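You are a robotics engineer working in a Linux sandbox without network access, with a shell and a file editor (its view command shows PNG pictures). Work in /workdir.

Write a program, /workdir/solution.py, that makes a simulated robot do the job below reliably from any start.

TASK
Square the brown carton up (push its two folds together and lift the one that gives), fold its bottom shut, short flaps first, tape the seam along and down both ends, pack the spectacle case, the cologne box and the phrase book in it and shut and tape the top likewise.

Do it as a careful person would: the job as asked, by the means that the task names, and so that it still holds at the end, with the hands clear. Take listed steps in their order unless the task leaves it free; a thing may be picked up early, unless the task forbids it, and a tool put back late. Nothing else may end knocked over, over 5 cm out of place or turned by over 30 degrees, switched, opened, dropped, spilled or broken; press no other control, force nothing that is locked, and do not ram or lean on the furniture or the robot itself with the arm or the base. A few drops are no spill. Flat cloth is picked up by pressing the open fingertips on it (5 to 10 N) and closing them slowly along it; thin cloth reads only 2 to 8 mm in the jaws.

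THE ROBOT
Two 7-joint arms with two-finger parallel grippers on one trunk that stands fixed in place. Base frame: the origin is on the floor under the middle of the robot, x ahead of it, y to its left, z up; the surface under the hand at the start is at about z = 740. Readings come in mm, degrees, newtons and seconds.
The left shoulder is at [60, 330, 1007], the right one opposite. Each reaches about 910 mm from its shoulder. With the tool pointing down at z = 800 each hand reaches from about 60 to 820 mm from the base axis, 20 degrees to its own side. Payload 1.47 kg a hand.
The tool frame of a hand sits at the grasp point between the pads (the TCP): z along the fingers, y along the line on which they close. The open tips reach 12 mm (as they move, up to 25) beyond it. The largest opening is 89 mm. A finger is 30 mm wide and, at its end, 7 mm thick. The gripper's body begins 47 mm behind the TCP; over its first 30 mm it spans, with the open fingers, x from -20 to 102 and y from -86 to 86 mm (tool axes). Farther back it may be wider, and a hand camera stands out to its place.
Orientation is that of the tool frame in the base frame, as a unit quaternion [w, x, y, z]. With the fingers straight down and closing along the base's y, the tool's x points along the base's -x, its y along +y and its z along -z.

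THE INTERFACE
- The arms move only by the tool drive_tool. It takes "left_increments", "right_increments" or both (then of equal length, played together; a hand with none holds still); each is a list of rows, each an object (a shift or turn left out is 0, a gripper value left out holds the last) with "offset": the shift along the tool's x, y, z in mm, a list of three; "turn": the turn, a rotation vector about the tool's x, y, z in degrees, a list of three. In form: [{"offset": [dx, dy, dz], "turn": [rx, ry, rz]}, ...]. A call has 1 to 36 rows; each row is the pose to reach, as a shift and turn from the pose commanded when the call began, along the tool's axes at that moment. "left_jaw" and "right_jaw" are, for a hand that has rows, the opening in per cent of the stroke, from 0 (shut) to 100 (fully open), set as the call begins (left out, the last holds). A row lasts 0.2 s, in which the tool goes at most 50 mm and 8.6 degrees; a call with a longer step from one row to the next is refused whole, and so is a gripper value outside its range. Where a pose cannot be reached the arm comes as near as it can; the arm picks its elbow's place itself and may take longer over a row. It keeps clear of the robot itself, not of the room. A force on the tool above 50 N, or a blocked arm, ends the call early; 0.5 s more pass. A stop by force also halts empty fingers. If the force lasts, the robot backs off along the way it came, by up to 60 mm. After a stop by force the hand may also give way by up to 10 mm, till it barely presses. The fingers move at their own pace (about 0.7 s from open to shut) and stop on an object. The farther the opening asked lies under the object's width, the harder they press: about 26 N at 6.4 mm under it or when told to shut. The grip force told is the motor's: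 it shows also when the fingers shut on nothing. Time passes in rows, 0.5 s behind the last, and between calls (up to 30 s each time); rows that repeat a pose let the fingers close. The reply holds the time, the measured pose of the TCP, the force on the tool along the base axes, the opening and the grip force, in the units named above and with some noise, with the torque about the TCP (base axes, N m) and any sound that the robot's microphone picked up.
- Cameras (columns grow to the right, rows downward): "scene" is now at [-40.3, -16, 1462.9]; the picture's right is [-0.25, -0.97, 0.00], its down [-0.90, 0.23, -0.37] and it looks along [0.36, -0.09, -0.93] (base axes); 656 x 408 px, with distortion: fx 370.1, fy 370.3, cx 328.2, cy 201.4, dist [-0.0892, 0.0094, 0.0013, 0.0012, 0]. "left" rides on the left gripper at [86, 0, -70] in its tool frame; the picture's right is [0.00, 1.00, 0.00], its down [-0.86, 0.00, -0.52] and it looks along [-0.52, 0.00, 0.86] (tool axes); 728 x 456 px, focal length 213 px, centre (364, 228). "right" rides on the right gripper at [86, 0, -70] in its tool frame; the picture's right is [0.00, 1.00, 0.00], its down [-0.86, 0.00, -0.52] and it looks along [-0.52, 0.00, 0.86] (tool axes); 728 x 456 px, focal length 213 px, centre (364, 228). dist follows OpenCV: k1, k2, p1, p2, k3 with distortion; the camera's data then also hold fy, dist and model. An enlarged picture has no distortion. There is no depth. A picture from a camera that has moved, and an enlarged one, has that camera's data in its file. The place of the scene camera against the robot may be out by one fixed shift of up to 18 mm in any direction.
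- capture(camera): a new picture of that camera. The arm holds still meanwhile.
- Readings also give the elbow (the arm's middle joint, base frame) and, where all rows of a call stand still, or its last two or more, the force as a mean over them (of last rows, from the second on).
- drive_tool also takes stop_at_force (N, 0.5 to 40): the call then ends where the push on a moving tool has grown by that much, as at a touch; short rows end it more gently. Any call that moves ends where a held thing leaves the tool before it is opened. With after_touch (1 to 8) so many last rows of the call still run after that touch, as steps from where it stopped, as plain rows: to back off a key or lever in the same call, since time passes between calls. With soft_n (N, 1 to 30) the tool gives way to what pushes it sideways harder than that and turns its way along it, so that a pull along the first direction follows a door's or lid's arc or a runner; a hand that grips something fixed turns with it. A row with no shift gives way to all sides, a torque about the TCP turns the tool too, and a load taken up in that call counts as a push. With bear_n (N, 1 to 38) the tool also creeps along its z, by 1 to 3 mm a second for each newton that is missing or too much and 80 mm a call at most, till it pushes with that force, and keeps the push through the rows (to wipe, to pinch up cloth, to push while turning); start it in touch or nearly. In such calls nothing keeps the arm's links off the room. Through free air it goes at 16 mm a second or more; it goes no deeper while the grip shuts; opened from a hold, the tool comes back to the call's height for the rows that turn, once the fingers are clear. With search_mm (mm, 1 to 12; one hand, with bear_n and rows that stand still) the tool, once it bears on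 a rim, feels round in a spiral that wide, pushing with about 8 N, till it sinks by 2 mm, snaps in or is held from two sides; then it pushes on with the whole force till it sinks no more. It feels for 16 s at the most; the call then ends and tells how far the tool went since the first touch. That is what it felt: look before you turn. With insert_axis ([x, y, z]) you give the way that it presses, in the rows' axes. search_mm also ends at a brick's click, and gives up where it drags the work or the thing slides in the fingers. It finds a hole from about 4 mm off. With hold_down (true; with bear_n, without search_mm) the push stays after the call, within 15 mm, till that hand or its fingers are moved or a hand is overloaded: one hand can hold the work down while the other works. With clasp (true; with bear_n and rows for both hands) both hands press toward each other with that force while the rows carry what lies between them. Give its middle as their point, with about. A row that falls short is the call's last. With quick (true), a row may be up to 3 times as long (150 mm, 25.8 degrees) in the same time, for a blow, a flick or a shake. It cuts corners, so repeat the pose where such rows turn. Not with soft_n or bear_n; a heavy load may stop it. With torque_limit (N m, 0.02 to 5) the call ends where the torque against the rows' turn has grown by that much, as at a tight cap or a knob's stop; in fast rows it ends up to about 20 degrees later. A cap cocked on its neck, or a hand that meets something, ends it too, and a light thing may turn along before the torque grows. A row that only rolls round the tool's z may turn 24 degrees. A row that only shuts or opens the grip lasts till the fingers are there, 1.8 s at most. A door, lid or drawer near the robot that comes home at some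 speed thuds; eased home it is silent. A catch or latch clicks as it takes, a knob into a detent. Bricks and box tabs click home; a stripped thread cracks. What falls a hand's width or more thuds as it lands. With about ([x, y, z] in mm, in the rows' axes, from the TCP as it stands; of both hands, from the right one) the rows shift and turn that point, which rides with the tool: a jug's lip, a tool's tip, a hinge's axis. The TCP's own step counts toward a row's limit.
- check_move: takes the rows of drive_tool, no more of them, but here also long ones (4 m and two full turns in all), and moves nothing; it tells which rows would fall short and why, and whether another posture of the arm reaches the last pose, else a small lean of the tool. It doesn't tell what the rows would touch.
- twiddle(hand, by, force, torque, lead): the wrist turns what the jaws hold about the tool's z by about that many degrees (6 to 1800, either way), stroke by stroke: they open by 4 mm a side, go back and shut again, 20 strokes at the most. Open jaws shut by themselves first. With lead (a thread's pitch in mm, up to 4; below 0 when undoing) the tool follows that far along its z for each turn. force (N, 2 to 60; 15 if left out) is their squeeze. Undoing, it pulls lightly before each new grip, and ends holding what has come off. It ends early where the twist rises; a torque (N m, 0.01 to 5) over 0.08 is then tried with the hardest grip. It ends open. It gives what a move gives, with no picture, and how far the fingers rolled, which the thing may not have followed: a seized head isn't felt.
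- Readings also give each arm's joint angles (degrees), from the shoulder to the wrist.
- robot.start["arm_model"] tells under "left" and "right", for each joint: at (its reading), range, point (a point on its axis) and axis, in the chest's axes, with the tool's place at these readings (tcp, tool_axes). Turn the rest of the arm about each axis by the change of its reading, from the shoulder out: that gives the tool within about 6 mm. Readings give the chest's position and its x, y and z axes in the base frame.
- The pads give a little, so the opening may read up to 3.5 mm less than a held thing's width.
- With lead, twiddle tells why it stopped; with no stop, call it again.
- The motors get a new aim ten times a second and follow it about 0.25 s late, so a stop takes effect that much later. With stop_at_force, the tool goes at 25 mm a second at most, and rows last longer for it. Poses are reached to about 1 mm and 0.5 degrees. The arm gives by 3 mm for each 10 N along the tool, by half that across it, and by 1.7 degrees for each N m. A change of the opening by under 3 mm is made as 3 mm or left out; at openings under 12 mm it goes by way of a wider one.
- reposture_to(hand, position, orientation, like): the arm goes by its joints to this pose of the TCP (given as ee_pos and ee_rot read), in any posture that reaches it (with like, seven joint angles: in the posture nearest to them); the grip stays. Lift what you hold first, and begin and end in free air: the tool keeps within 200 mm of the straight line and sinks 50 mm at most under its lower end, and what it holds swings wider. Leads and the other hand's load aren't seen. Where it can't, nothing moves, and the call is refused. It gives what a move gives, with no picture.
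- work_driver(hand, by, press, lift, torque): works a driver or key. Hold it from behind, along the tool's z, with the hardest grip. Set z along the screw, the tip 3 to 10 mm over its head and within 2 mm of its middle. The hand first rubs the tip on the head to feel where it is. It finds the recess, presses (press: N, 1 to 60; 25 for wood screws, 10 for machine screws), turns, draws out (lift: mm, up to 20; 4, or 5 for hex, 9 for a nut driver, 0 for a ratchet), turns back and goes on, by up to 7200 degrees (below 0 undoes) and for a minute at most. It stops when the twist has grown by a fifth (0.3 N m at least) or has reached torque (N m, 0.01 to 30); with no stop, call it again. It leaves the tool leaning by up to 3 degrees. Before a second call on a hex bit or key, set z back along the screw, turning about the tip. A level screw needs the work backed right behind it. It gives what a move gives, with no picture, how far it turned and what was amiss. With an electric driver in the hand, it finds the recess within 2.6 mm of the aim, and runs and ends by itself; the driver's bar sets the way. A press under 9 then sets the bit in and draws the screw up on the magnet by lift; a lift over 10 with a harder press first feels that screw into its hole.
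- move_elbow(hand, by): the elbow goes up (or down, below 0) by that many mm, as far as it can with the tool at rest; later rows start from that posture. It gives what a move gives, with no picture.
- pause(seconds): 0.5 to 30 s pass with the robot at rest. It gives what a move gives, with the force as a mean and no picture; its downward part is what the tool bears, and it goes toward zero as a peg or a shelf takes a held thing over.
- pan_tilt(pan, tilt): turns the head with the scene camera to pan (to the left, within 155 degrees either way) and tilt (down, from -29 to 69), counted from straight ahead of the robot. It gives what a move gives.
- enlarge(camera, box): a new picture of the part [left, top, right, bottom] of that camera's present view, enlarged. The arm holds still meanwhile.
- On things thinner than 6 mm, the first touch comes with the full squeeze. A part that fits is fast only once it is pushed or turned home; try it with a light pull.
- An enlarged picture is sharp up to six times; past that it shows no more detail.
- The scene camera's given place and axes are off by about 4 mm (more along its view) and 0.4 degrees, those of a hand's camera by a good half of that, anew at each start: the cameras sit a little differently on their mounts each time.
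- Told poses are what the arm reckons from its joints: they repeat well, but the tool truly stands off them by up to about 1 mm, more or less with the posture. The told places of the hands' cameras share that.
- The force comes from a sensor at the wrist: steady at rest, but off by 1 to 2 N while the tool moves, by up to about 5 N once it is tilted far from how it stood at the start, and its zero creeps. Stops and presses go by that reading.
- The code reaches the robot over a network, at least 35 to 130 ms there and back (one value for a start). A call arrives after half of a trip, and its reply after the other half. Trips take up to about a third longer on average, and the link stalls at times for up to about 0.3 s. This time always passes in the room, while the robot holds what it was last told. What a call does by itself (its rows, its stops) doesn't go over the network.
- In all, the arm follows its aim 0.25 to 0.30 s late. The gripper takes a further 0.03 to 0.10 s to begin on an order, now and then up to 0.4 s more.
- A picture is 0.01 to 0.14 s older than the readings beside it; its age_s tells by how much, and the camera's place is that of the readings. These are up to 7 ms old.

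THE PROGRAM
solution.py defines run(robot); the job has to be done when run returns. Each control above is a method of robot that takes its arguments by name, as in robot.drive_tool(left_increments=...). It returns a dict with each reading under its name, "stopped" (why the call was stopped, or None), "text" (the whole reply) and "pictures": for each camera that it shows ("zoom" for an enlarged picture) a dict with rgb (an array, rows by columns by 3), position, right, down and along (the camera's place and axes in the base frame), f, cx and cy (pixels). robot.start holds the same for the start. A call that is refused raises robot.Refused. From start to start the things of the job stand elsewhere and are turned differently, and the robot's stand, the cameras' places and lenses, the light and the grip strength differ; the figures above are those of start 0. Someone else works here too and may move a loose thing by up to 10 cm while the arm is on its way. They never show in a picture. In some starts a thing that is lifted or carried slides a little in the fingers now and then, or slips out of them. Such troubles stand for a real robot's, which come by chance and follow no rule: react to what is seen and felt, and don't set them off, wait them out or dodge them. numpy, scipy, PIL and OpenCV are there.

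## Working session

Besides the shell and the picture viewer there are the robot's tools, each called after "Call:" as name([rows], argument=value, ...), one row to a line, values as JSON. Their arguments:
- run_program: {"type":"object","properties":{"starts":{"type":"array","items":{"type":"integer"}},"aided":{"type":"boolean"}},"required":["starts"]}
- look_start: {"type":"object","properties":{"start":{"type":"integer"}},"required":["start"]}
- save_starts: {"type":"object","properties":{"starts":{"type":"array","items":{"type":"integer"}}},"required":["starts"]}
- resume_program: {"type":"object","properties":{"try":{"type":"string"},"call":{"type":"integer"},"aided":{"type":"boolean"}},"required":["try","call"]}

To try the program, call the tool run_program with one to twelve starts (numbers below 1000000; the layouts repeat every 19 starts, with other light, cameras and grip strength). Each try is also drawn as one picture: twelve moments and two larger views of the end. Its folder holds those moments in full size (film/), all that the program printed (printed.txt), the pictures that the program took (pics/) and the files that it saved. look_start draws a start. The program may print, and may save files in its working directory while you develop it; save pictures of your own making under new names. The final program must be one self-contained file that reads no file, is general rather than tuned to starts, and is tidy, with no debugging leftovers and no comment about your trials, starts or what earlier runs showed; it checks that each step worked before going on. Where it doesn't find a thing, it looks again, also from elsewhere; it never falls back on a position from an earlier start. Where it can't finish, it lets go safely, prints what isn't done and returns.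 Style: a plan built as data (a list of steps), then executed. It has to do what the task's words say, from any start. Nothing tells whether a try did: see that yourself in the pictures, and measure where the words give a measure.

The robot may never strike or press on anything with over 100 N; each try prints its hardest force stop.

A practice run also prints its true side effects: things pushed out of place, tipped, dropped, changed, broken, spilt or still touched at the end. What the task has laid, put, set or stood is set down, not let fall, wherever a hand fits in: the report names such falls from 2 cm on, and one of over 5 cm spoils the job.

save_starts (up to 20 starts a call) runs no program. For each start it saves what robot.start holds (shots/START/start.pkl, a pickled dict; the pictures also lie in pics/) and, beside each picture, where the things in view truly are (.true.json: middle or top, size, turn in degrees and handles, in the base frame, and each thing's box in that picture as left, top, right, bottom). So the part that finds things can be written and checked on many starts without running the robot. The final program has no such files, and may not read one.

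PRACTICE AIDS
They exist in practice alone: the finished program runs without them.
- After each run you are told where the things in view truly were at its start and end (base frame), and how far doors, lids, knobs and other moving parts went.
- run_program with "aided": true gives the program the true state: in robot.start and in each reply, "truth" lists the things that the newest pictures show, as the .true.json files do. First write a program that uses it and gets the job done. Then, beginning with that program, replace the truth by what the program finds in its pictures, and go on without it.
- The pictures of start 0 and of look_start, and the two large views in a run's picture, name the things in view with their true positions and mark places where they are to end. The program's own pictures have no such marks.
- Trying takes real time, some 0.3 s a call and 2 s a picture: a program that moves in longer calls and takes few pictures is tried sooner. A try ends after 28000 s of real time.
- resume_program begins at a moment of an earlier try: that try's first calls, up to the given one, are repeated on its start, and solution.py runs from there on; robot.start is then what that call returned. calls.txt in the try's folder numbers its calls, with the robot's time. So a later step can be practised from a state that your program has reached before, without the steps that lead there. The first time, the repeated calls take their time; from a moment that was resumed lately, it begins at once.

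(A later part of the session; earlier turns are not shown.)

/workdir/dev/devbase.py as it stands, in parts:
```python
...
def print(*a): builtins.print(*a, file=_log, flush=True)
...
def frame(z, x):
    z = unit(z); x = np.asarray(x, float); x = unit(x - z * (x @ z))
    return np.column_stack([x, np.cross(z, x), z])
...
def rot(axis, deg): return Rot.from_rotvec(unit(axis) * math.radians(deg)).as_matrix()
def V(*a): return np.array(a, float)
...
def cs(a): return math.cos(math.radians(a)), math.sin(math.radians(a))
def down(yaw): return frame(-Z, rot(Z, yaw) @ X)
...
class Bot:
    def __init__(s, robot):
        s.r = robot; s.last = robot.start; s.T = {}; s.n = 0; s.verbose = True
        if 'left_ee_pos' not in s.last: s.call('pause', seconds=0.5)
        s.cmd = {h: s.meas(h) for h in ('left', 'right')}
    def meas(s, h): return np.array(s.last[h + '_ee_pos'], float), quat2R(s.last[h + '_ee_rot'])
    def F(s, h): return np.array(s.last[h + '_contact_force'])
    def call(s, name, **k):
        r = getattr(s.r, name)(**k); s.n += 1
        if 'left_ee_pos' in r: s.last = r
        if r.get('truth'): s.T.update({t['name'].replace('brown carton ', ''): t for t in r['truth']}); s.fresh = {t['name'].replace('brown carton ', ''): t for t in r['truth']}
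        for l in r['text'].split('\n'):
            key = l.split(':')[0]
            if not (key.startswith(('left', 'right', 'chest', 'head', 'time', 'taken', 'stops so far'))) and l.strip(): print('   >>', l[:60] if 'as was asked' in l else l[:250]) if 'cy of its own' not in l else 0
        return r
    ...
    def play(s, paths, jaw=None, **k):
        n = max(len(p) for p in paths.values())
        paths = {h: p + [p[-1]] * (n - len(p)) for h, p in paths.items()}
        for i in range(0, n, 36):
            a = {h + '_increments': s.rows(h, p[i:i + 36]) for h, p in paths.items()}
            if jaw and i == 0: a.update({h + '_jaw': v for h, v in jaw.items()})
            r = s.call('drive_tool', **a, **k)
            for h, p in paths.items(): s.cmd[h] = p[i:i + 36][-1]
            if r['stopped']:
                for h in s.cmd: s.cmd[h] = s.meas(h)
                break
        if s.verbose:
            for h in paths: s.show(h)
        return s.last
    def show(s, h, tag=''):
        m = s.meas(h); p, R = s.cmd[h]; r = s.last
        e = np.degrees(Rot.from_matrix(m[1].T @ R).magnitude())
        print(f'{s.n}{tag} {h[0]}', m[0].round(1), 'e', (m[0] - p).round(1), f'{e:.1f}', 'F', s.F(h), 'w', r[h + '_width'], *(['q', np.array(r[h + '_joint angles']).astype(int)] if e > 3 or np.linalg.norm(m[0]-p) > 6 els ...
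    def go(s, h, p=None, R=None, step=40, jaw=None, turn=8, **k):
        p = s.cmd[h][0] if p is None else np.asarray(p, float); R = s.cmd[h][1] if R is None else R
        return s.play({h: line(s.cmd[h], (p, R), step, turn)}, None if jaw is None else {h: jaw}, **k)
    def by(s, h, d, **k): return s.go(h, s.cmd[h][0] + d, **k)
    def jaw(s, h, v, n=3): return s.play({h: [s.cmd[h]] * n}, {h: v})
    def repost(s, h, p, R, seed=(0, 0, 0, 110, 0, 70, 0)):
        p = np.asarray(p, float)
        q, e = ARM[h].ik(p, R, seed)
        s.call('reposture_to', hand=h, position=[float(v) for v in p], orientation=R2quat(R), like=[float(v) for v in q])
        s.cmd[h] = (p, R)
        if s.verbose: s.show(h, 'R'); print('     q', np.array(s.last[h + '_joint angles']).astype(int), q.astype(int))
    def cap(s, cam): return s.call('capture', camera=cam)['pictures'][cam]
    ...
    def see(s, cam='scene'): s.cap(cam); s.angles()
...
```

View /tmp/s.png

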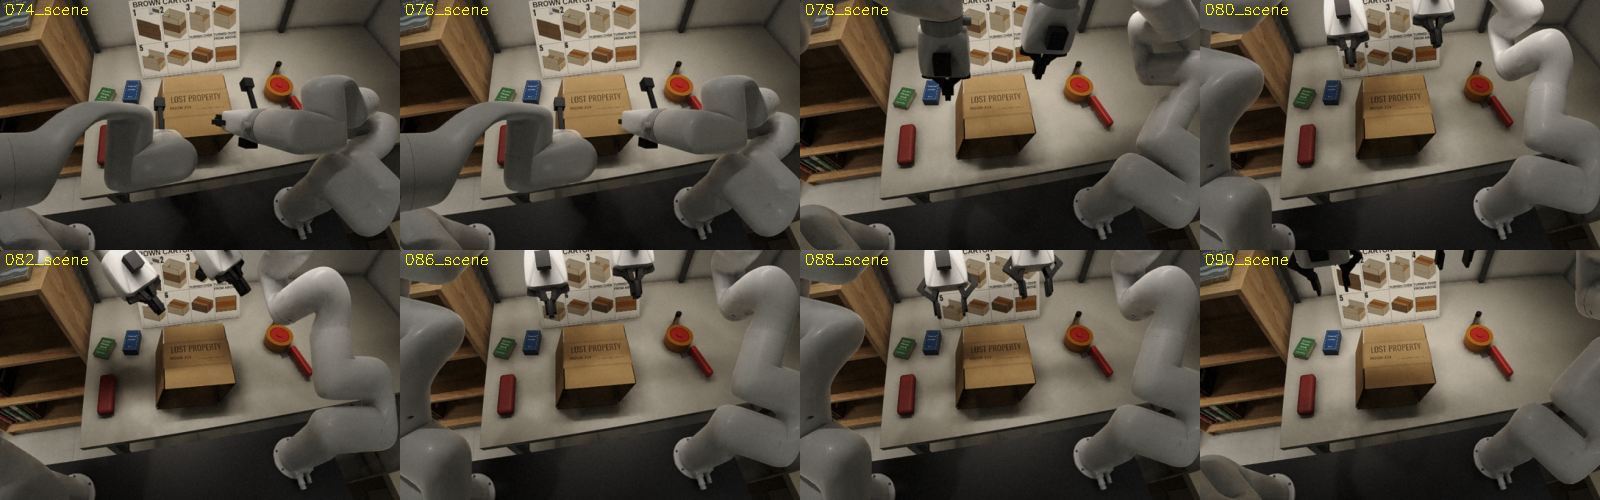

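```bash
cd /workdir
python3 - <<'EOF'
s=open('dev/devbase.py').read()
a=s.index("            if not (key.startswith(("); e=s.index("\n",a)
s=s[:a]+"            if not (key.startswith(('left_', 'right_', 'chest', 'head p', 'time', 'taken', 'stops so far')) or 'joints allow' in key or 'cy of its own' in l) and l.strip(): print('   >>', l[:60] if 'as was asked' in l else l[:250])"+s[e:]
s=s.replace("""        if s.verbose:
            for h in paths: s.show(h)
""","""        if s.verbose:
            for h in paths: s.show(h)
        for h in paths:
            m = s.meas(h)
            if np.linalg.norm(m[0] - s.cmd[h][0]) > 20 or Rot.from_matrix(m[1].T @ s.cmd[h][1]).magnitude() > .15:
                print('SHORT', h); s.cmd[h] = m
                if s.strict: raise SystemExit
""").replace("s.verbose = True","s.verbose = True; s.strict = True")
s=s.replace("'F', s.F(h), 'w'","'F', s.F(h), *(['T', np.array(r[h + '_torque']).round(2).tolist()] if s.tq else []), 'w'").replace("s.strict = True","s.strict = True; s.tq = False")
open('dev/devbase.py','w').write(s)
EOF
cat > dev/gunlib.py <<'EOF'
def gun_on_table(t):
    Rg = rot(Z, t['yaw']); c = np.array(t['centre']); p = c - Rg @ V(-141.5, 50.2, 0); p[2] = 768.5
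    return p, Rg
def grip_in_gun(tilt, u=-197, w=3):
    c, s = cs(tilt)
    return V(u, 33.8, w), frame(V(s, 0, -c), V(c, 0, s))
def comp(a, b): return a[0] + a[1] @ b[0], a[1] @ b[1]
def inv(a): return -a[1].T @ a[0], a[1].T
def gun_R(way, beta):
    u = -cs(beta)[0] * Z - cs(beta)[1] * way; v = -cs(beta)[0] * way + cs(beta)[1] * Z
    return np.column_stack([u, v, np.cross(u, v)])
EOF
cat > dev/e5.py <<'EOF'
def run(robot):
    b = Bot(robot); b.tq = True
    b.go('left', V(400, 150, 1000)); b.repost('right', V(400, -400, 1000), down(0))
    b.call('pan_tilt', pan=-15, tilt=55); b.see()
    G = gun_on_table(b.T['red tape gun']); g = grip_in_gun(45)
    p, R = comp(G, g)
    b.go('right', p + 100 * Z, R, jaw=70); b.go('right', p, step=15); b.jaw('right', 0, 5); b.see(); b.cap('right')
    b.by('right', 30 * Z, step=5); b.cap('right'); print(b.T['red tape gun'])
    b.by('right', 200 * Z, step=20); b.see(); print(b.T['red tape gun'])
    b.repost('left', V(320, 0, 850), rot(X, -30) @ down(-90), seed=(20, 0, 0, 130, 0, 50, -100))
    b.jaw('left', 0)
    b.go('left', V(310, 45, 790)); b.by('left', -30 * Z, step=2, stop_at_force=5); b.by('left', -3 * Z)
    way = -Y
    def at(y, z, beta): return comp((V(420, y, z), gun_R(way, beta)), g)
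    b.go('right', *at(-110, 860, 20), step=25, turn=5); b.see(); b.cap('right'); b.cap('left'); print(b.T['red tape gun'])
    b.go('right', *at(-110, 780, 20), step=25)
    b.go('right', *at(-110, 750, 20), step=2, stop_at_force=3)
    b.by('right', -2 * Z); b.cap('left')
    for i in range(4):
        b.by('right', way * 20, step=4)
    b.cap('left'); b.see()
    b.by('right', 30 * Z, step=4); b.cap('left')
    b.by('right', way * 30, step=4); b.cap('left'); b.see()
EOF
cat dev/devbase.py dev/gunlib.py dev/e5.py > solution.py
```

```text
(no output)
```

Call:
run_program(starts=[1], aided=true)

```text
start 1: the program ran to its end; ended at 47 s after 37 calls; force stops 0; side effects: lost carton left bottom is still touched; lost gun is still touched; picture: runs/014_start1/film.png
truly, at the start (base frame, mm): brown carton middle [390.0, -40.0, 742.0], turned -90.0 degrees; spectacle case middle [370.0, 235.0, 757.0], turned -2.0 degrees; brown carton inside top [348.0, -40.0, 813.0], turned -90.0 degrees; cologne box middle [584.0, 142.0, 758.0], turned -100.0 degrees; phrase book middle [579.0, 252.0, 753.0], turned -113.0 degrees; brown carton back top flap middle [474.0, -180.0, 751.0], turned to 0.0 degrees (shut 90.0, open 0.0); brown carton back wall middle [390.0, -180.0, 751.0], turned to 178.0 degrees (shut 90.0, open 0.0); brown carton front top flap middle [474.0, -40.0, 742.0], turned to 0.0 degrees (shut 90.0, open 0.0); brown carton back bottom flap middle [306.0, -180.0, 751.0], turned to 0.0 degrees (shut 90.0, open 0.0); brown carton left top flap middle [470.0, -5.0, 748.0], turned to 0.0 degrees (shut 90.0, open 0.0); brown carton left wall middle [390.0, -5.0, 748.0], turned to 2.0 degrees (shut 90.0, open 0.0); brown carton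 front bottom flap middle [306.0, -40.0, 742.0], turned to 0.0 degrees (shut 90.0, open 0.0); brown carton left bottom flap middle [310.0, -5.0, 748.0], turned to 0.0 degrees (shut 90.0, open 0.0); carton leaflet middle [759.0, -110.0, 873.0], turned -90.0 degrees; red tape gun middle [464.0, -446.0, 769.0], turned 10.0 degrees; grey paperback book middle [730.0, 470.0, 1055.0], turned -84.0 degrees
truly, at the end (base frame, mm): brown carton middle [390.0, -40.0, 742.0], turned -90.0 degrees; spectacle case middle [370.0, 235.0, 757.0], turned -2.0 degrees; brown carton inside top [348.0, -40.0, 813.0], turned -90.0 degrees; cologne box middle [584.0, 142.0, 758.0], turned -100.0 degrees; phrase book middle [579.0, 252.0, 753.0], turned -113.0 degrees; brown carton left bottom flap middle [310.0, -5.0, 748.0], turned to 0.4 degrees (shut 90.0, open 0.0); red tape gun middle [421.0, -220.0, 942.0], turned 90.0 degrees; brown carton front bottom flap middle [306.0, -40.0, 742.0], turned to -0.0 degrees (shut 90.0, open 0.0); brown carton left wall middle [390.0, -5.0, 748.0], turned to 2.0 degrees (shut 90.0, open 0.0); brown carton left top flap middle [470.0, -5.0, 748.0], turned to 0.0 degrees (shut 90.0, open 0.0); brown carton front top flap middle [474.0, -40.0, 742.0], turned to 0.0 degrees (shut 90.0, open 0.0); brown carton back bottom flap middle [306.0, -180.0, 751.0], turned to 0.0 degrees (shut 90.0, open 0.0); brown carton back wall middle [390.0, -180.0, 751.0], turned to 178.0 degrees (shut 90.0, open 0.0); brown carton back top flap middle [474.0, -180.0, 751.0], turned to 0.0 degrees (shut 90.0, open 0.0); carton leaflet middle [759.0, -110.0, 873.0], turned -90.0 degrees
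truly, parts that move: brown carton back top flap turns from 90 (shut) to 0 (open) degrees: 0 at the start, 0 to 0 on the way, 0 at the end; brown carton back wall turns from 90 (shut) to 0 (open) degrees: 178 at the start, 178 to 178 on the way, 178 at the end; brown carton front top flap turns from 90 (shut) to 0 (open) degrees: 0 at the start, 0 to 0 on the way, 0 at the end; brown carton back bottom flap turns from 90 (shut) to 0 (open) degrees: 0 at the start, 0 to 0 on the way, 0 at the end; brown carton left top flap turns from 90 (shut) to 0 (open) degrees: 0 at the start, 0 to 0 on the way, 0 at the end; brown carton left wall turns from 90 (shut) to 0 (open) degrees: 2 at the start, 2 to 2 on the way, 2 at the end; brown carton front bottom flap turns from 90 (shut) to 0 (open) degrees: 0 at the start, 0 to 0 on the way, -0 at the end; brown carton left bottom flap turns from 90 (shut) to 0 (open) degrees: 0 at the start, 0 to 0.4 on the way, 0.4 at the end
```

```bash
cd /workdir; dev/r 4 450 | grep -v wall
```

```text
20:49:05
runs/014_start1
1 l [399.9 150.4 999.6] e [-0.1  0.4 -0.4] 0.1 F [ 0.  -0.1 -0.3] T [0.03, -0.02, 0.0] w 88.7
2R r [ 400.2 -400.1 1000. ] e [ 0.2 -0.1  0. ] 0.2 F [-0.3  0.2 -0.2] T [-0.03, -0.04, 0.0] w 88.7
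     q [ -4 -25  -5 135  -2  69  -9] [ -5 -25  -5 135  -2  69  -9]
5 r [ 412.  -471.1  871.7] e [-0.2  0.7  0.2] 0.3 F [ 0.1  0.1 -0.3] T [0.0, -0.01, 0.0] w 61.9
6 r [ 411.9 -471.9  771.6] e [-0.3 -0.1  0.1] 0.2 F [-0.4 -0.5  0. ] T [0.06, -0.03, 0.06] w 61.9
7 r [ 411.8 -471.7  771.3] e [-0.4  0.1 -0.2] 0.2 F [ 0.9 -0.6  0.2] T [-0.04, -0.12, 0.0] w 22.1
10 r [ 411.6 -471.7  800.6] e [-0.6  0.1 -0.9] 0.1 F [-0.1 -0.3 -4.2] T [-0.1, 0.3, 0.04] w 22.1
{'name': 'red tape gun', 'centre': [464.0, -445.0, 798.0], 'size': [307.0, 125.0, 58.0], 'yaw': 10.0, 'tilt': 0, 'foot_top_z': [769.0, 828.0], 'handles': [[375.0, -478.0, 798.0]]}
12 r [ 412.1 -471.6 1001. ] e [-0.1  0.2 -0.5] 0.2 F [ 0.  -0.5 -4. ] T [-0.08, 0.33, 0.06] w 22.1
{'name': 'red tape gun', 'centre': [464.0, -445.0, 999.0], 'size': [307.0, 125.0, 58.0], 'yaw': 10.0, 'tilt': 0, 'foot_top_z': [969.0, 1029.0], 'handles': [[375.0, -478.0, 999.0]]}
14R l [320.4   0.2 849.3] e [ 0.4  0.2 -0.7] 0.3 F [0.  0.1 1. ] T [0.06, -0.01, -0.01] w 88.7
     q [ 38  -5  10 150  62  22 -96] [ 38  -6  10 150  61  23 -96]
15 l [320.2   0.  850.7] e [0.2 0.  0.7] 0.2 F [0.  0.  0.6] T [0.05, 0.01, 0.0] w 0.0
16 l [310.3  45.  790. ] e [0.3 0.  0. ] 0.3 F [ 0.4 -0.1  1. ] T [0.09, 0.02, -0.01] w 0.0
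   >> stopped in row 9 (left hand): the force on the tool changed 
17 l [310.5  44.8 776.4] e [0. 0. 0.] 0.0 F [-0.1  0.3  1.5] T [0.06, 0.02, -0.01] w 0.0
18 l [310.4  44.8 776.1] e [-0.1  0.   2.7] 0.3 F [-0.5  1.4  7.9] T [0.08, 0.02, 0.0] w 0.0
19 r [ 423.3 -146.  1057.7] e [ 0.3 -0.4  1. ] 0.5 F [ 0.6  0.5 -3.8] T [-0.26, -0.03, 0.07] w 22.1
{'name': 'red tape gun', 'centre': [421.0, -110.0, 1010.0], 'size': [307.0, 125.0, 58.0], 'yaw': 88.0, 'tilt': 89, 'foot_top_z': [845.0, 1176.0], 'handles': [[421.0, -159.0, 1092.0]]}
23 r [ 422.8 -145.5  976.7] e [-0.2  0.1  0. ] 0.1 F [ 0.7  0.5 -3.6] T [-0.26, -0.02, 0.08] w 22.1
   >> stopped in row 10 (right hand): the force on the tool change
24 r [ 422.8 -145.2  961.4] e [0. 0. 0.] 0.0 F [ 0.5  0.8 -3.2] T [-0.24, 0.0, 0.1] w 22.1
25 r [ 423.9 -145.5  961.5] e [ 1.1 -0.3  2.1] 0.3 F [0.2 0.3 2.3] T [-0.13, 0.1, 0.11] w 22.1
27 r [ 423.2 -165.3  960.9] e [ 0.4 -0.1  1.5] 0.8 F [1.1 1.5 2.8] T [0.15, 0.11, 0.08] w 22.1
28 r [ 423.8 -185.4  961. ] e [ 1.  -0.2  1.6] 0.7 F [0.6 0.9 3.2] T [0.21, 0.08, 0.04] w 22.1
29 r [ 423.4 -205.2  961. ] e [0.6 0.  1.6] 0.8 F [0.5 1.4 3.5] T [0.2, 0.09, 0.08] w 22.1
30 r [ 423.6 -225.4  961.1] e [ 0.8 -0.2  1.7] 0.8 F [0.7 1.4 3.3] T [0.17, 0.09, 0.08] w 22.1
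33 r [ 423.  -226.   989.4] e [ 0.2 -0.8  0. ] 0.1 F [ 0.8  0.4 -3.6] T [-0.24, -0.02, 0.06] w 22.1
35 r [ 423.1 -255.4  989.3] e [ 0.3 -0.2 -0.1] 0.2 F [ 0.6  0.8 -4.3] T [-0.27, 0.05, 0.1] w 22.1
```

View /tmp/s.png

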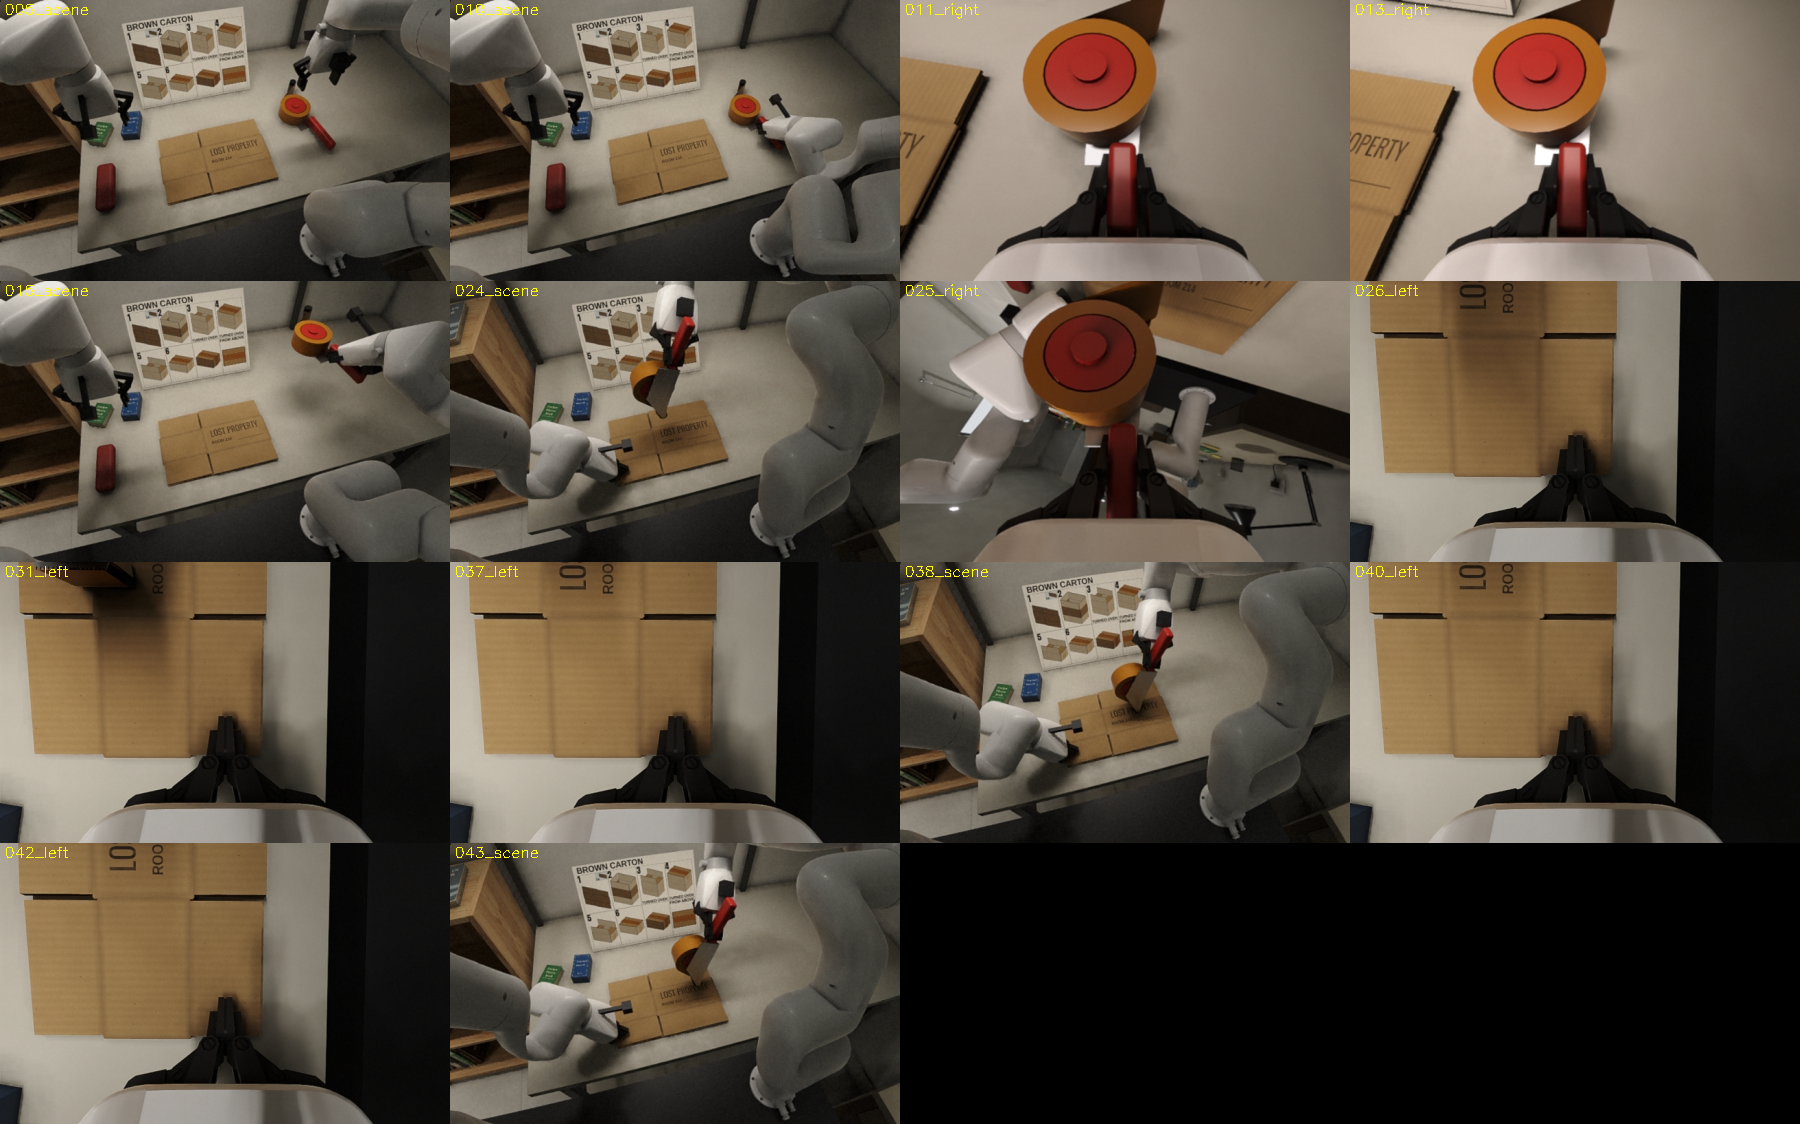

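```bash
cd /workdir && ls && ls dev && cat dev/devbase.py dev/gunlib.py dev/e5.py
```

```text
dev
pics
runs
shots
solution.py
start0
base.py
devbase.py
e1.py
e2.py
e3.py
e4.py
e5.py
gunlib.py
kin.py
pic.py
r
sq_exp.py
import json, math, time
import numpy as np
from scipy.spatial.transform import Rotation as Rot
_log = open('log.txt', 'w')
import builtins
def print(*a): builtins.print(*a, file=_log, flush=True)
np.set_printoptions(precision=1, suppress=True, linewidth=170)
def unit(v):
    v = np.asarray(v, float); return v / np.linalg.norm(v)
def frame(z, x):
    z = unit(z); x = np.asarray(x, float); x = unit(x - z * (x @ z))
    return np.column_stack([x, np.cross(z, x), z])
def quat2R(q): return Rot.from_quat([q[1], q[2], q[3], q[0]]).as_matrix()
def R2quat(R):
    q = Rot.from_matrix(R).as_quat(); return [float(q[3]), float(q[0]), float(q[1]), float(q[2])]
def rot(axis, deg): return Rot.from_rotvec(unit(axis) * math.radians(deg)).as_matrix()
def V(*a): return np.array(a, float)
X, Y, Z = np.eye(3)
def cs(a): return math.cos(math.radians(a)), math.sin(math.radians(a))
def down(yaw): return frame(-Z, rot(Z, yaw) @ X)
def skew(a): return np.array([[0,-a[2],a[1]],[a[2],0,-a[0]],[-a[1],a[0],0.]])
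class Arm:
    def __init__(s, h):
        sg = 1 if h == 'left' else -1
        s.rng = np.array([[-175.0, 175.0], [-116.0, 118.0], [-175.0, 175.0], [-3.0, 181.0], [-175.0, 175.0], [-95.0, 178.0], [-175.0, 175.0]])
        s.pt = np.array([[60, 0, 1007], [60, 0, 1007], [60, 0, 1300], [112.5, 0, 1300], [35, 0, 1642.5], [35, 0, 1642.5], [-41, 0, 1739.5]]) + [0, 330 * sg, 0]
        s.ax = np.array([-sg * Z, Y, -sg * Z, Y, -sg * Z, Y, -sg * Z]); s.tcp = V(-41, 330 * sg, 1889.4); s.R0 = np.diag([-1., -1, 1])
        s.K = [skew(a) for a in s.ax]; s.K2 = [k @ k for k in s.K]
    def fk(s,q):
        R=np.eye(3); t=np.zeros(3); P=np.empty((7,3)); A=np.empty((7,3))
        for i in range(7):
            P[i]=R@s.pt[i]+t; A[i]=R@s.ax[i]
            a=math.radians(q[i]); Ri=np.eye(3)+math.sin(a)*s.K[i]+(1-math.cos(a))*s.K2[i]
            t=t+R@(s.pt[i]-Ri@s.pt[i]); R=R@Ri
        return R@s.tcp+t,R@s.R0,P,A
    def ik(s,p,R,q,n=200,margin=2):
        q=np.array(q,float); lo=s.rng[:,0]+margin; hi=s.rng[:,1]-margin
        for _ in range(n):
            pp,RR,P,A=s.fk(q)
            e=np.r_[p-pp,300*Rot.from_matrix(R@RR.T).as_rotvec()]
            if np.linalg.norm(e)<0.3: break
            J=np.vstack([np.cross(A,pp-P).T,300*A.T])
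            w=np.ones(7)
            for _ in range(3):
                Jw=J*w; dq=np.degrees(w*(Jw.T@np.linalg.solve(Jw@Jw.T+100*np.eye(6),e)))
                bad=((q+dq>hi)&(q>hi-1e-3))|((q+dq<lo)&(q<lo+1e-3))
                if not bad.any(): break
                w[bad]=0
            q=np.clip(q+dq*min(1,15/max(1e-9,np.abs(dq).max())),lo,hi)
        return q,np.linalg.norm(e)
    def follow(s,poses,q):
        out=[];worst=0
        for p,R in poses:
            q,e=s.ik(p,R,q,60); out.append(q); worst=max(worst,e)
        return np.array(out),worst
ARM = {h: Arm(h) for h in ('left', 'right')}
def look_pose(target, d, dist, up):
    cam = frame(d, up)
    along_t = np.array([-0.517, 0, 0.856]); up_t = np.array([0.856, 0, 0.517])
    Rt = np.column_stack([up_t, np.cross(along_t, up_t), along_t])
    R = Rot.from_matrix(cam @ Rt.T).as_matrix()
    c = np.asarray(target, float) - unit(d) * dist
    return c - R @ np.array([86, 0, -70.]), R
def line(a, b, step=40, turn=8):
    (p0, R0), (p1, R1) = a, b
    rv = Rot.from_matrix(R0.T @ R1).as_rotvec()
    n = max(1, math.ceil(max(np.linalg.norm(p1 - p0) / step, np.degrees(np.linalg.norm(rv)) / turn)))
    return [(p0 + (p1 - p0) * i / n, R0 @ Rot.from_rotvec(rv * i / n).as_matrix()) for i in range(1, n + 1)]
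class Bot:
    def __init__(s, robot):
        s.r = robot; s.last = robot.start; s.T = {}; s.n = 0; s.verbose = True; s.strict = True; s.tq = False
        if 'left_ee_pos' not in s.last: s.call('pause', seconds=0.5)
        s.cmd = {h: s.meas(h) for h in ('left', 'right')}
    def meas(s, h): return np.array(s.last[h + '_ee_pos'], float), quat2R(s.last[h + '_ee_rot'])
    def F(s, h): return np.array(s.last[h + '_contact_force'])
    def call(s, name, **k):
        r = getattr(s.r, name)(**k); s.n += 1
        if 'left_ee_pos' in r: s.last = r
        if r.get('truth'): s.T.update({t['name'].replace('brown carton ', ''): t for t in r['truth']}); s.fresh = {t['name'].replace('brown carton ', ''): t for t in r['truth']}
        for l in r['text'].split('\n'):
            key = l.split(':')[0]
            if not (key.startswith(('left_', 'right_', 'chest', 'head p', 'time', 'taken', 'stops so far')) or 'joints allow' in key or 'cy of its own' in l) and l.strip(): print('   >>', l[:60] if 'as was asked' in l else l[:250])
        return r
    def rows(s, h, poses):
        p0, R0 = s.cmd[h]
        return [{'offset': [float(v) for v in R0.T @ (p - p0)], 'turn': [float(v) for v in Rot.from_matrix(R0.T @ R).as_rotvec(degrees=True)]} for p, R in poses]
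    def play(s, paths, jaw=None, **k):
        n = max(len(p) for p in paths.values())
        paths = {h: p + [p[-1]] * (n - len(p)) for h, p in paths.items()}
        for i in range(0, n, 36):
            a = {h + '_increments': s.rows(h, p[i:i + 36]) for h, p in paths.items()}
            if jaw and i == 0: a.update({h + '_jaw': v for h, v in jaw.items()})
            r = s.call('drive_tool', **a, **k)
            for h, p in paths.items(): s.cmd[h] = p[i:i + 36][-1]
            if r['stopped']:
                for h in s.cmd: s.cmd[h] = s.meas(h)
                break
        if s.verbose:
            for h in paths: s.show(h)
        for h in paths:
            m = s.meas(h)
            if np.linalg.norm(m[0] - s.cmd[h][0]) > 20 or Rot.from_matrix(m[1].T @ s.cmd[h][1]).magnitude() > .15:
                print('SHORT', h); s.cmd[h] = m
                if s.strict: raise SystemExit
        return s.last
    def show(s, h, tag=''):
        m = s.meas(h); p, R = s.cmd[h]; r = s.last
        e = np.degrees(Rot.from_matrix(m[1].T @ R).magnitude())
        print(f'{s.n}{tag} {h[0]}', m[0].round(1), 'e', (m[0] - p).round(1), f'{e:.1f}', 'F', s.F(h), *(['T', np.array(r[h + '_torque']).round(2).tolist()] if s.tq else []), 'w', r[h + '_width'], *(['q', np.array(r[h + '_joint angles']).astype(int)] if e > 3 or np.linalg.norm(m[0]-p) > 6 else []))
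    def go(s, h, p=None, R=None, step=40, jaw=None, turn=8, **k):
        p = s.cmd[h][0] if p is None else np.asarray(p, float); R = s.cmd[h][1] if R is None else R
        return s.play({h: line(s.cmd[h], (p, R), step, turn)}, None if jaw is None else {h: jaw}, **k)
    def by(s, h, d, **k): return s.go(h, s.cmd[h][0] + d, **k)
    def jaw(s, h, v, n=3): return s.play({h: [s.cmd[h]] * n}, {h: v})
    def repost(s, h, p, R, seed=(0, 0, 0, 110, 0, 70, 0)):
        p = np.asarray(p, float)
        q, e = ARM[h].ik(p, R, seed)
        s.call('reposture_to', hand=h, position=[float(v) for v in p], orientation=R2quat(R), like=[float(v) for v in q])
        s.cmd[h] = (p, R)
        if s.verbose: s.show(h, 'R'); print('     q', np.array(s.last[h + '_joint angles']).astype(int), q.astype(int))
    def cap(s, cam): return s.call('capture', camera=cam)['pictures'][cam]
    def zoom(s, cam, c, half=60):
        w, h = (656, 408) if cam == 'scene' else (728, 456)
        hy = half * h / w
        u = min(max(c[0], half), w - half); v = min(max(c[1], hy), h - hy)
        return s.call('enlarge', camera=cam, box=[int(u - half), int(v - hy), int(u + half), int(v + hy)])['pictures']['zoom']
    def angles(s):
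        g = lambda n: str(int(s.fresh[n]['now'])) if n in s.fresh else '?'
        print('   wall', g('left wall'), g('right wall'), '| B lrfb', *[g(w + ' bottom flap') for w in ('left', 'right', 'front', 'back')], '| T', *[g(w + ' top flap') for w in ('left', 'right', 'front', 'back')], *[(t['centre'], t['yaw'], t['tilt']) for n, t in s.fresh.items() if n == 'brown carton'])
    def see(s, cam='scene'): s.cap(cam); s.angles()
def proj(c,P):
    Q=np.atleast_2d(P)-c['position']; z=Q@c['along']; x=Q@c['right']/z; y=Q@c['down']/z
    if 'dist' in c and c['dist'] is not None:
        k1,k2,p1,p2,k3=c['dist']; r2=x*x+y*y; g=1+k1*r2+k2*r2*r2+k3*r2**3
        x,y=x*g+2*p1*x*y+p2*(r2+2*x*x), y*g+p1*(r2+2*y*y)+2*p2*x*y
    return np.c_[x*c['f']+c['cx'],y*c.get('fy',c['f'])+c['cy']]
def gun_on_table(t):
    Rg = rot(Z, t['yaw']); c = np.array(t['centre']); p = c - Rg @ V(-141.5, 50.2, 0); p[2] = 768.5
    return p, Rg
def grip_in_gun(tilt, u=-197, w=3):
    c, s = cs(tilt)
    return V(u, 33.8, w), frame(V(s, 0, -c), V(c, 0, s))
def comp(a, b): return a[0] + a[1] @ b[0], a[1] @ b[1]
def inv(a): return -a[1].T @ a[0], a[1].T
def gun_R(way, beta):
    u = -cs(beta)[0] * Z - cs(beta)[1] * way; v = -cs(beta)[0] * way + cs(beta)[1] * Z
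    return np.column_stack([u, v, np.cross(u, v)])
def run(robot):
    b = Bot(robot); b.tq = True
    b.go('left', V(400, 150, 1000)); b.repost('right', V(400, -400, 1000), down(0))
    b.call('pan_tilt', pan=-15, tilt=55); b.see()
    G = gun_on_table(b.T['red tape gun']); g = grip_in_gun(45)
    p, R = comp(G, g)
    b.go('right', p + 100 * Z, R, jaw=70); b.go('right', p, step=15); b.jaw('right', 0, 5); b.see(); b.cap('right')
    b.by('right', 30 * Z, step=5); b.cap('right'); print(b.T['red tape gun'])
    b.by('right', 200 * Z, step=20); b.see(); print(b.T['red tape gun'])
    b.repost('left', V(320, 0, 850), rot(X, -30) @ down(-90), seed=(20, 0, 0, 130, 0, 50, -100))
    b.jaw('left', 0)
    b.go('left', V(310, 45, 790)); b.by('left', -30 * Z, step=2, stop_at_force=5); b.by('left', -3 * Z)
    way = -Y
    def at(y, z, beta): return comp((V(420, y, z), gun_R(way, beta)), g)
    b.go('right', *at(-110, 860, 20), step=25, turn=5); b.see(); b.cap('right'); b.cap('left'); print(b.T['red tape gun'])
    b.go('right', *at(-110, 780, 20), step=25)
    b.go('right', *at(-110, 750, 20), step=2, stop_at_force=3)
    b.by('right', -2 * Z); b.cap('left')
    for i in range(4):
        b.by('right', way * 20, step=4)
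    b.cap('left'); b.see()
    b.by('right', 30 * Z, step=4); b.cap('left')
    b.by('right', way * 30, step=4); b.cap('left'); b.see()
```

View /workdir/start0/pics/000_scene.png

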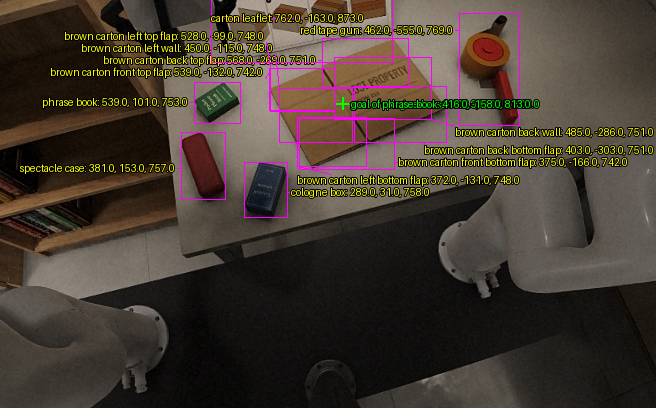

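```bash
cd /workdir && ls runs && for r in runs/002* runs/003* runs/004*; do echo $r; ls $r $r/pics | head -60; done; cat dev/r; cat dev/pic.py
```

```text
002_start3
003_start3
004_start1
005_start1
006_start1
007_start1
008_start1
009_start1
010_start1
011_start1
012_start1
013_start1
014_start1
runs/002_start3
runs/002_start3:
calls.txt
film
film.png
pics
printed.txt
solution.py

runs/002_start3/pics:
000_left.json
000_left.png
000_right.json
000_right.png
000_scene.json
000_scene.png
004_scene.json
004_scene.png
005_zoom.json
005_zoom.png
007_left.json
007_left.png
008_zoom.json
008_zoom.png
009_zoom.json
009_zoom.png
010_zoom.json
010_zoom.png
011_zoom.json
011_zoom.png
015_right.json
015_right.png
016_zoom.json
016_zoom.png
017_zoom.json
017_zoom.png
018_zoom.json
018_zoom.png
runs/003_start3
runs/003_start3:
calls.txt
film
film.png
pics
printed.txt
solution.py

runs/003_start3/pics:
000_left.json
000_left.png
000_right.json
000_right.png
000_scene.json
000_scene.png
002_zoom.json
002_zoom.png
003_zoom.json
003_zoom.png
006_zoom.json
006_zoom.png
008_zoom.json
008_zoom.png
010_zoom.json
010_zoom.png
runs/004_start1
runs/004_start1:
calls.txt
film
film.png
pics
printed.txt
solution.py

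runs/004_start1/pics:
000_left.json
000_left.png
000_right.json
000_right.png
000_scene.json
000_scene.png
016_scene.json
016_scene.png
017_left.json
017_left.png
018_right.json
018_right.png
020_scene.json
020_scene.png
022_scene.json
022_scene.png
024_scene.json
024_scene.png
026_scene.json
026_scene.png
028_scene.json
028_scene.png
030_scene.json
030_scene.png
032_scene.json
032_scene.png
034_scene.json
034_scene.png
037_scene.json
037_scene.png
#!/bin/bash
# r [cols w sel...] : log + sheet of newest run
cd /workdir; d=$(ls -d runs/* | tail -1); n=$(basename $d | cut -d_ -f1); date +%T; echo $d
f=$(find $d -name log.txt | head -1); cat $f | cut -c1-220
rm -f /tmp/s.png; [ $# -gt 0 ] && python3 2>/dev/null dev/pic.py $((10#$n)) "$@" >/dev/null
true
import json, numpy as np, cv2
from PIL import Image
def load(path):
    d=json.load(open(path[:-4]+'.json')); d={k:(np.array(v) if isinstance(v,list) else v) for k,v in d.items()}
    d['rgb']=np.array(Image.open(path).convert('RGB')); return d
def ray(c,uv):
    uv=np.atleast_2d(np.asarray(uv,float)); fy=c.get('fy',c['f'])
    if 'dist' in c and c['dist'] is not None:
        K=np.array([[c['f'],0,c['cx']],[0,fy,c['cy']],[0,0,1.]])
        xy=cv2.undistortPoints(uv[:,None,:],K,np.asarray(c['dist'],float))[:,0]
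    else: xy=(uv-[c['cx'],c['cy']])/[c['f'],fy]
    return xy[:,:1]*c['right']+xy[:,1:]*c['down']+c['along']
def onz(c,uv,z):
    d=ray(c,uv); return c['position']+d*((z-c['position'][2])/d[:,2:])
def proj(c,P):
    Q=np.atleast_2d(P)-c['position']; z=Q@c['along']; x=Q@c['right']/z; y=Q@c['down']/z
    if 'dist' in c and c['dist'] is not None:
        k1,k2,p1,p2,k3=c['dist']; r2=x*x+y*y; g=1+k1*r2+k2*r2*r2+k3*r2**3
        x,y=x*g+2*p1*x*y+p2*(r2+2*x*x), y*g+p1*(r2+2*y*y)+2*p2*x*y
    return np.c_[x*c['f']+c['cx'],y*c.get('fy',c['f'])+c['cy']]
def tri(obs):
    A=np.zeros((3,3)); b=np.zeros(3)
    for c,uv in obs:
        d=ray(c,uv)[0]; d/=np.linalg.norm(d); M=np.eye(3)-np.outer(d,d); A+=M; b+=M@c['position']
    return np.linalg.solve(A,b)
def sheet(paths,out,cols=3,w=600):
    ims=[]
    for p in paths:
        im=np.array(Image.open(p).convert('RGB')); im=cv2.resize(im,(w,int(w*456/728)),interpolation=cv2.INTER_AREA)
        cv2.putText(im,p.split('/')[-1][:-4],(4,14),0,0.5,(255,255,0),1); ims.append(im)
    while len(ims)%cols: ims.append(ims[0]*0)
    Image.fromarray(np.vstack([np.hstack(ims[i:i+cols]) for i in range(0,len(ims),cols)])).save(out)
if __name__=='__main__':
    import sys,glob
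    run=sys.argv[1]; run=glob.glob(f'/workdir/runs/{int(run):03d}_*')[0]
    cols=int(sys.argv[2]); w=int(sys.argv[3])
    ps=sorted(glob.glob(run+'/pics/*.png'))
    sel=sys.argv[4:]
    def ok(p):
        n=p.split('/')[-1]; k=int(n.split('_')[0])
        if not sel: return k>0
        kinds=[s for s in sel if s.isalpha()]; rs=[s for s in sel if not s.isalpha()]
        if kinds and not any(s in n for s in kinds): return False
        if not rs: return k>0
        return any((int(s.split('-')[0])<=k<=int(s.split('-')[-1])) for s in rs)
    ps=[p for p in ps if ok(p)]; print(len(ps),[p.split('/')[-1][:-4] for p in ps])
    sheet(ps,'/tmp/s.png',cols,w)
```

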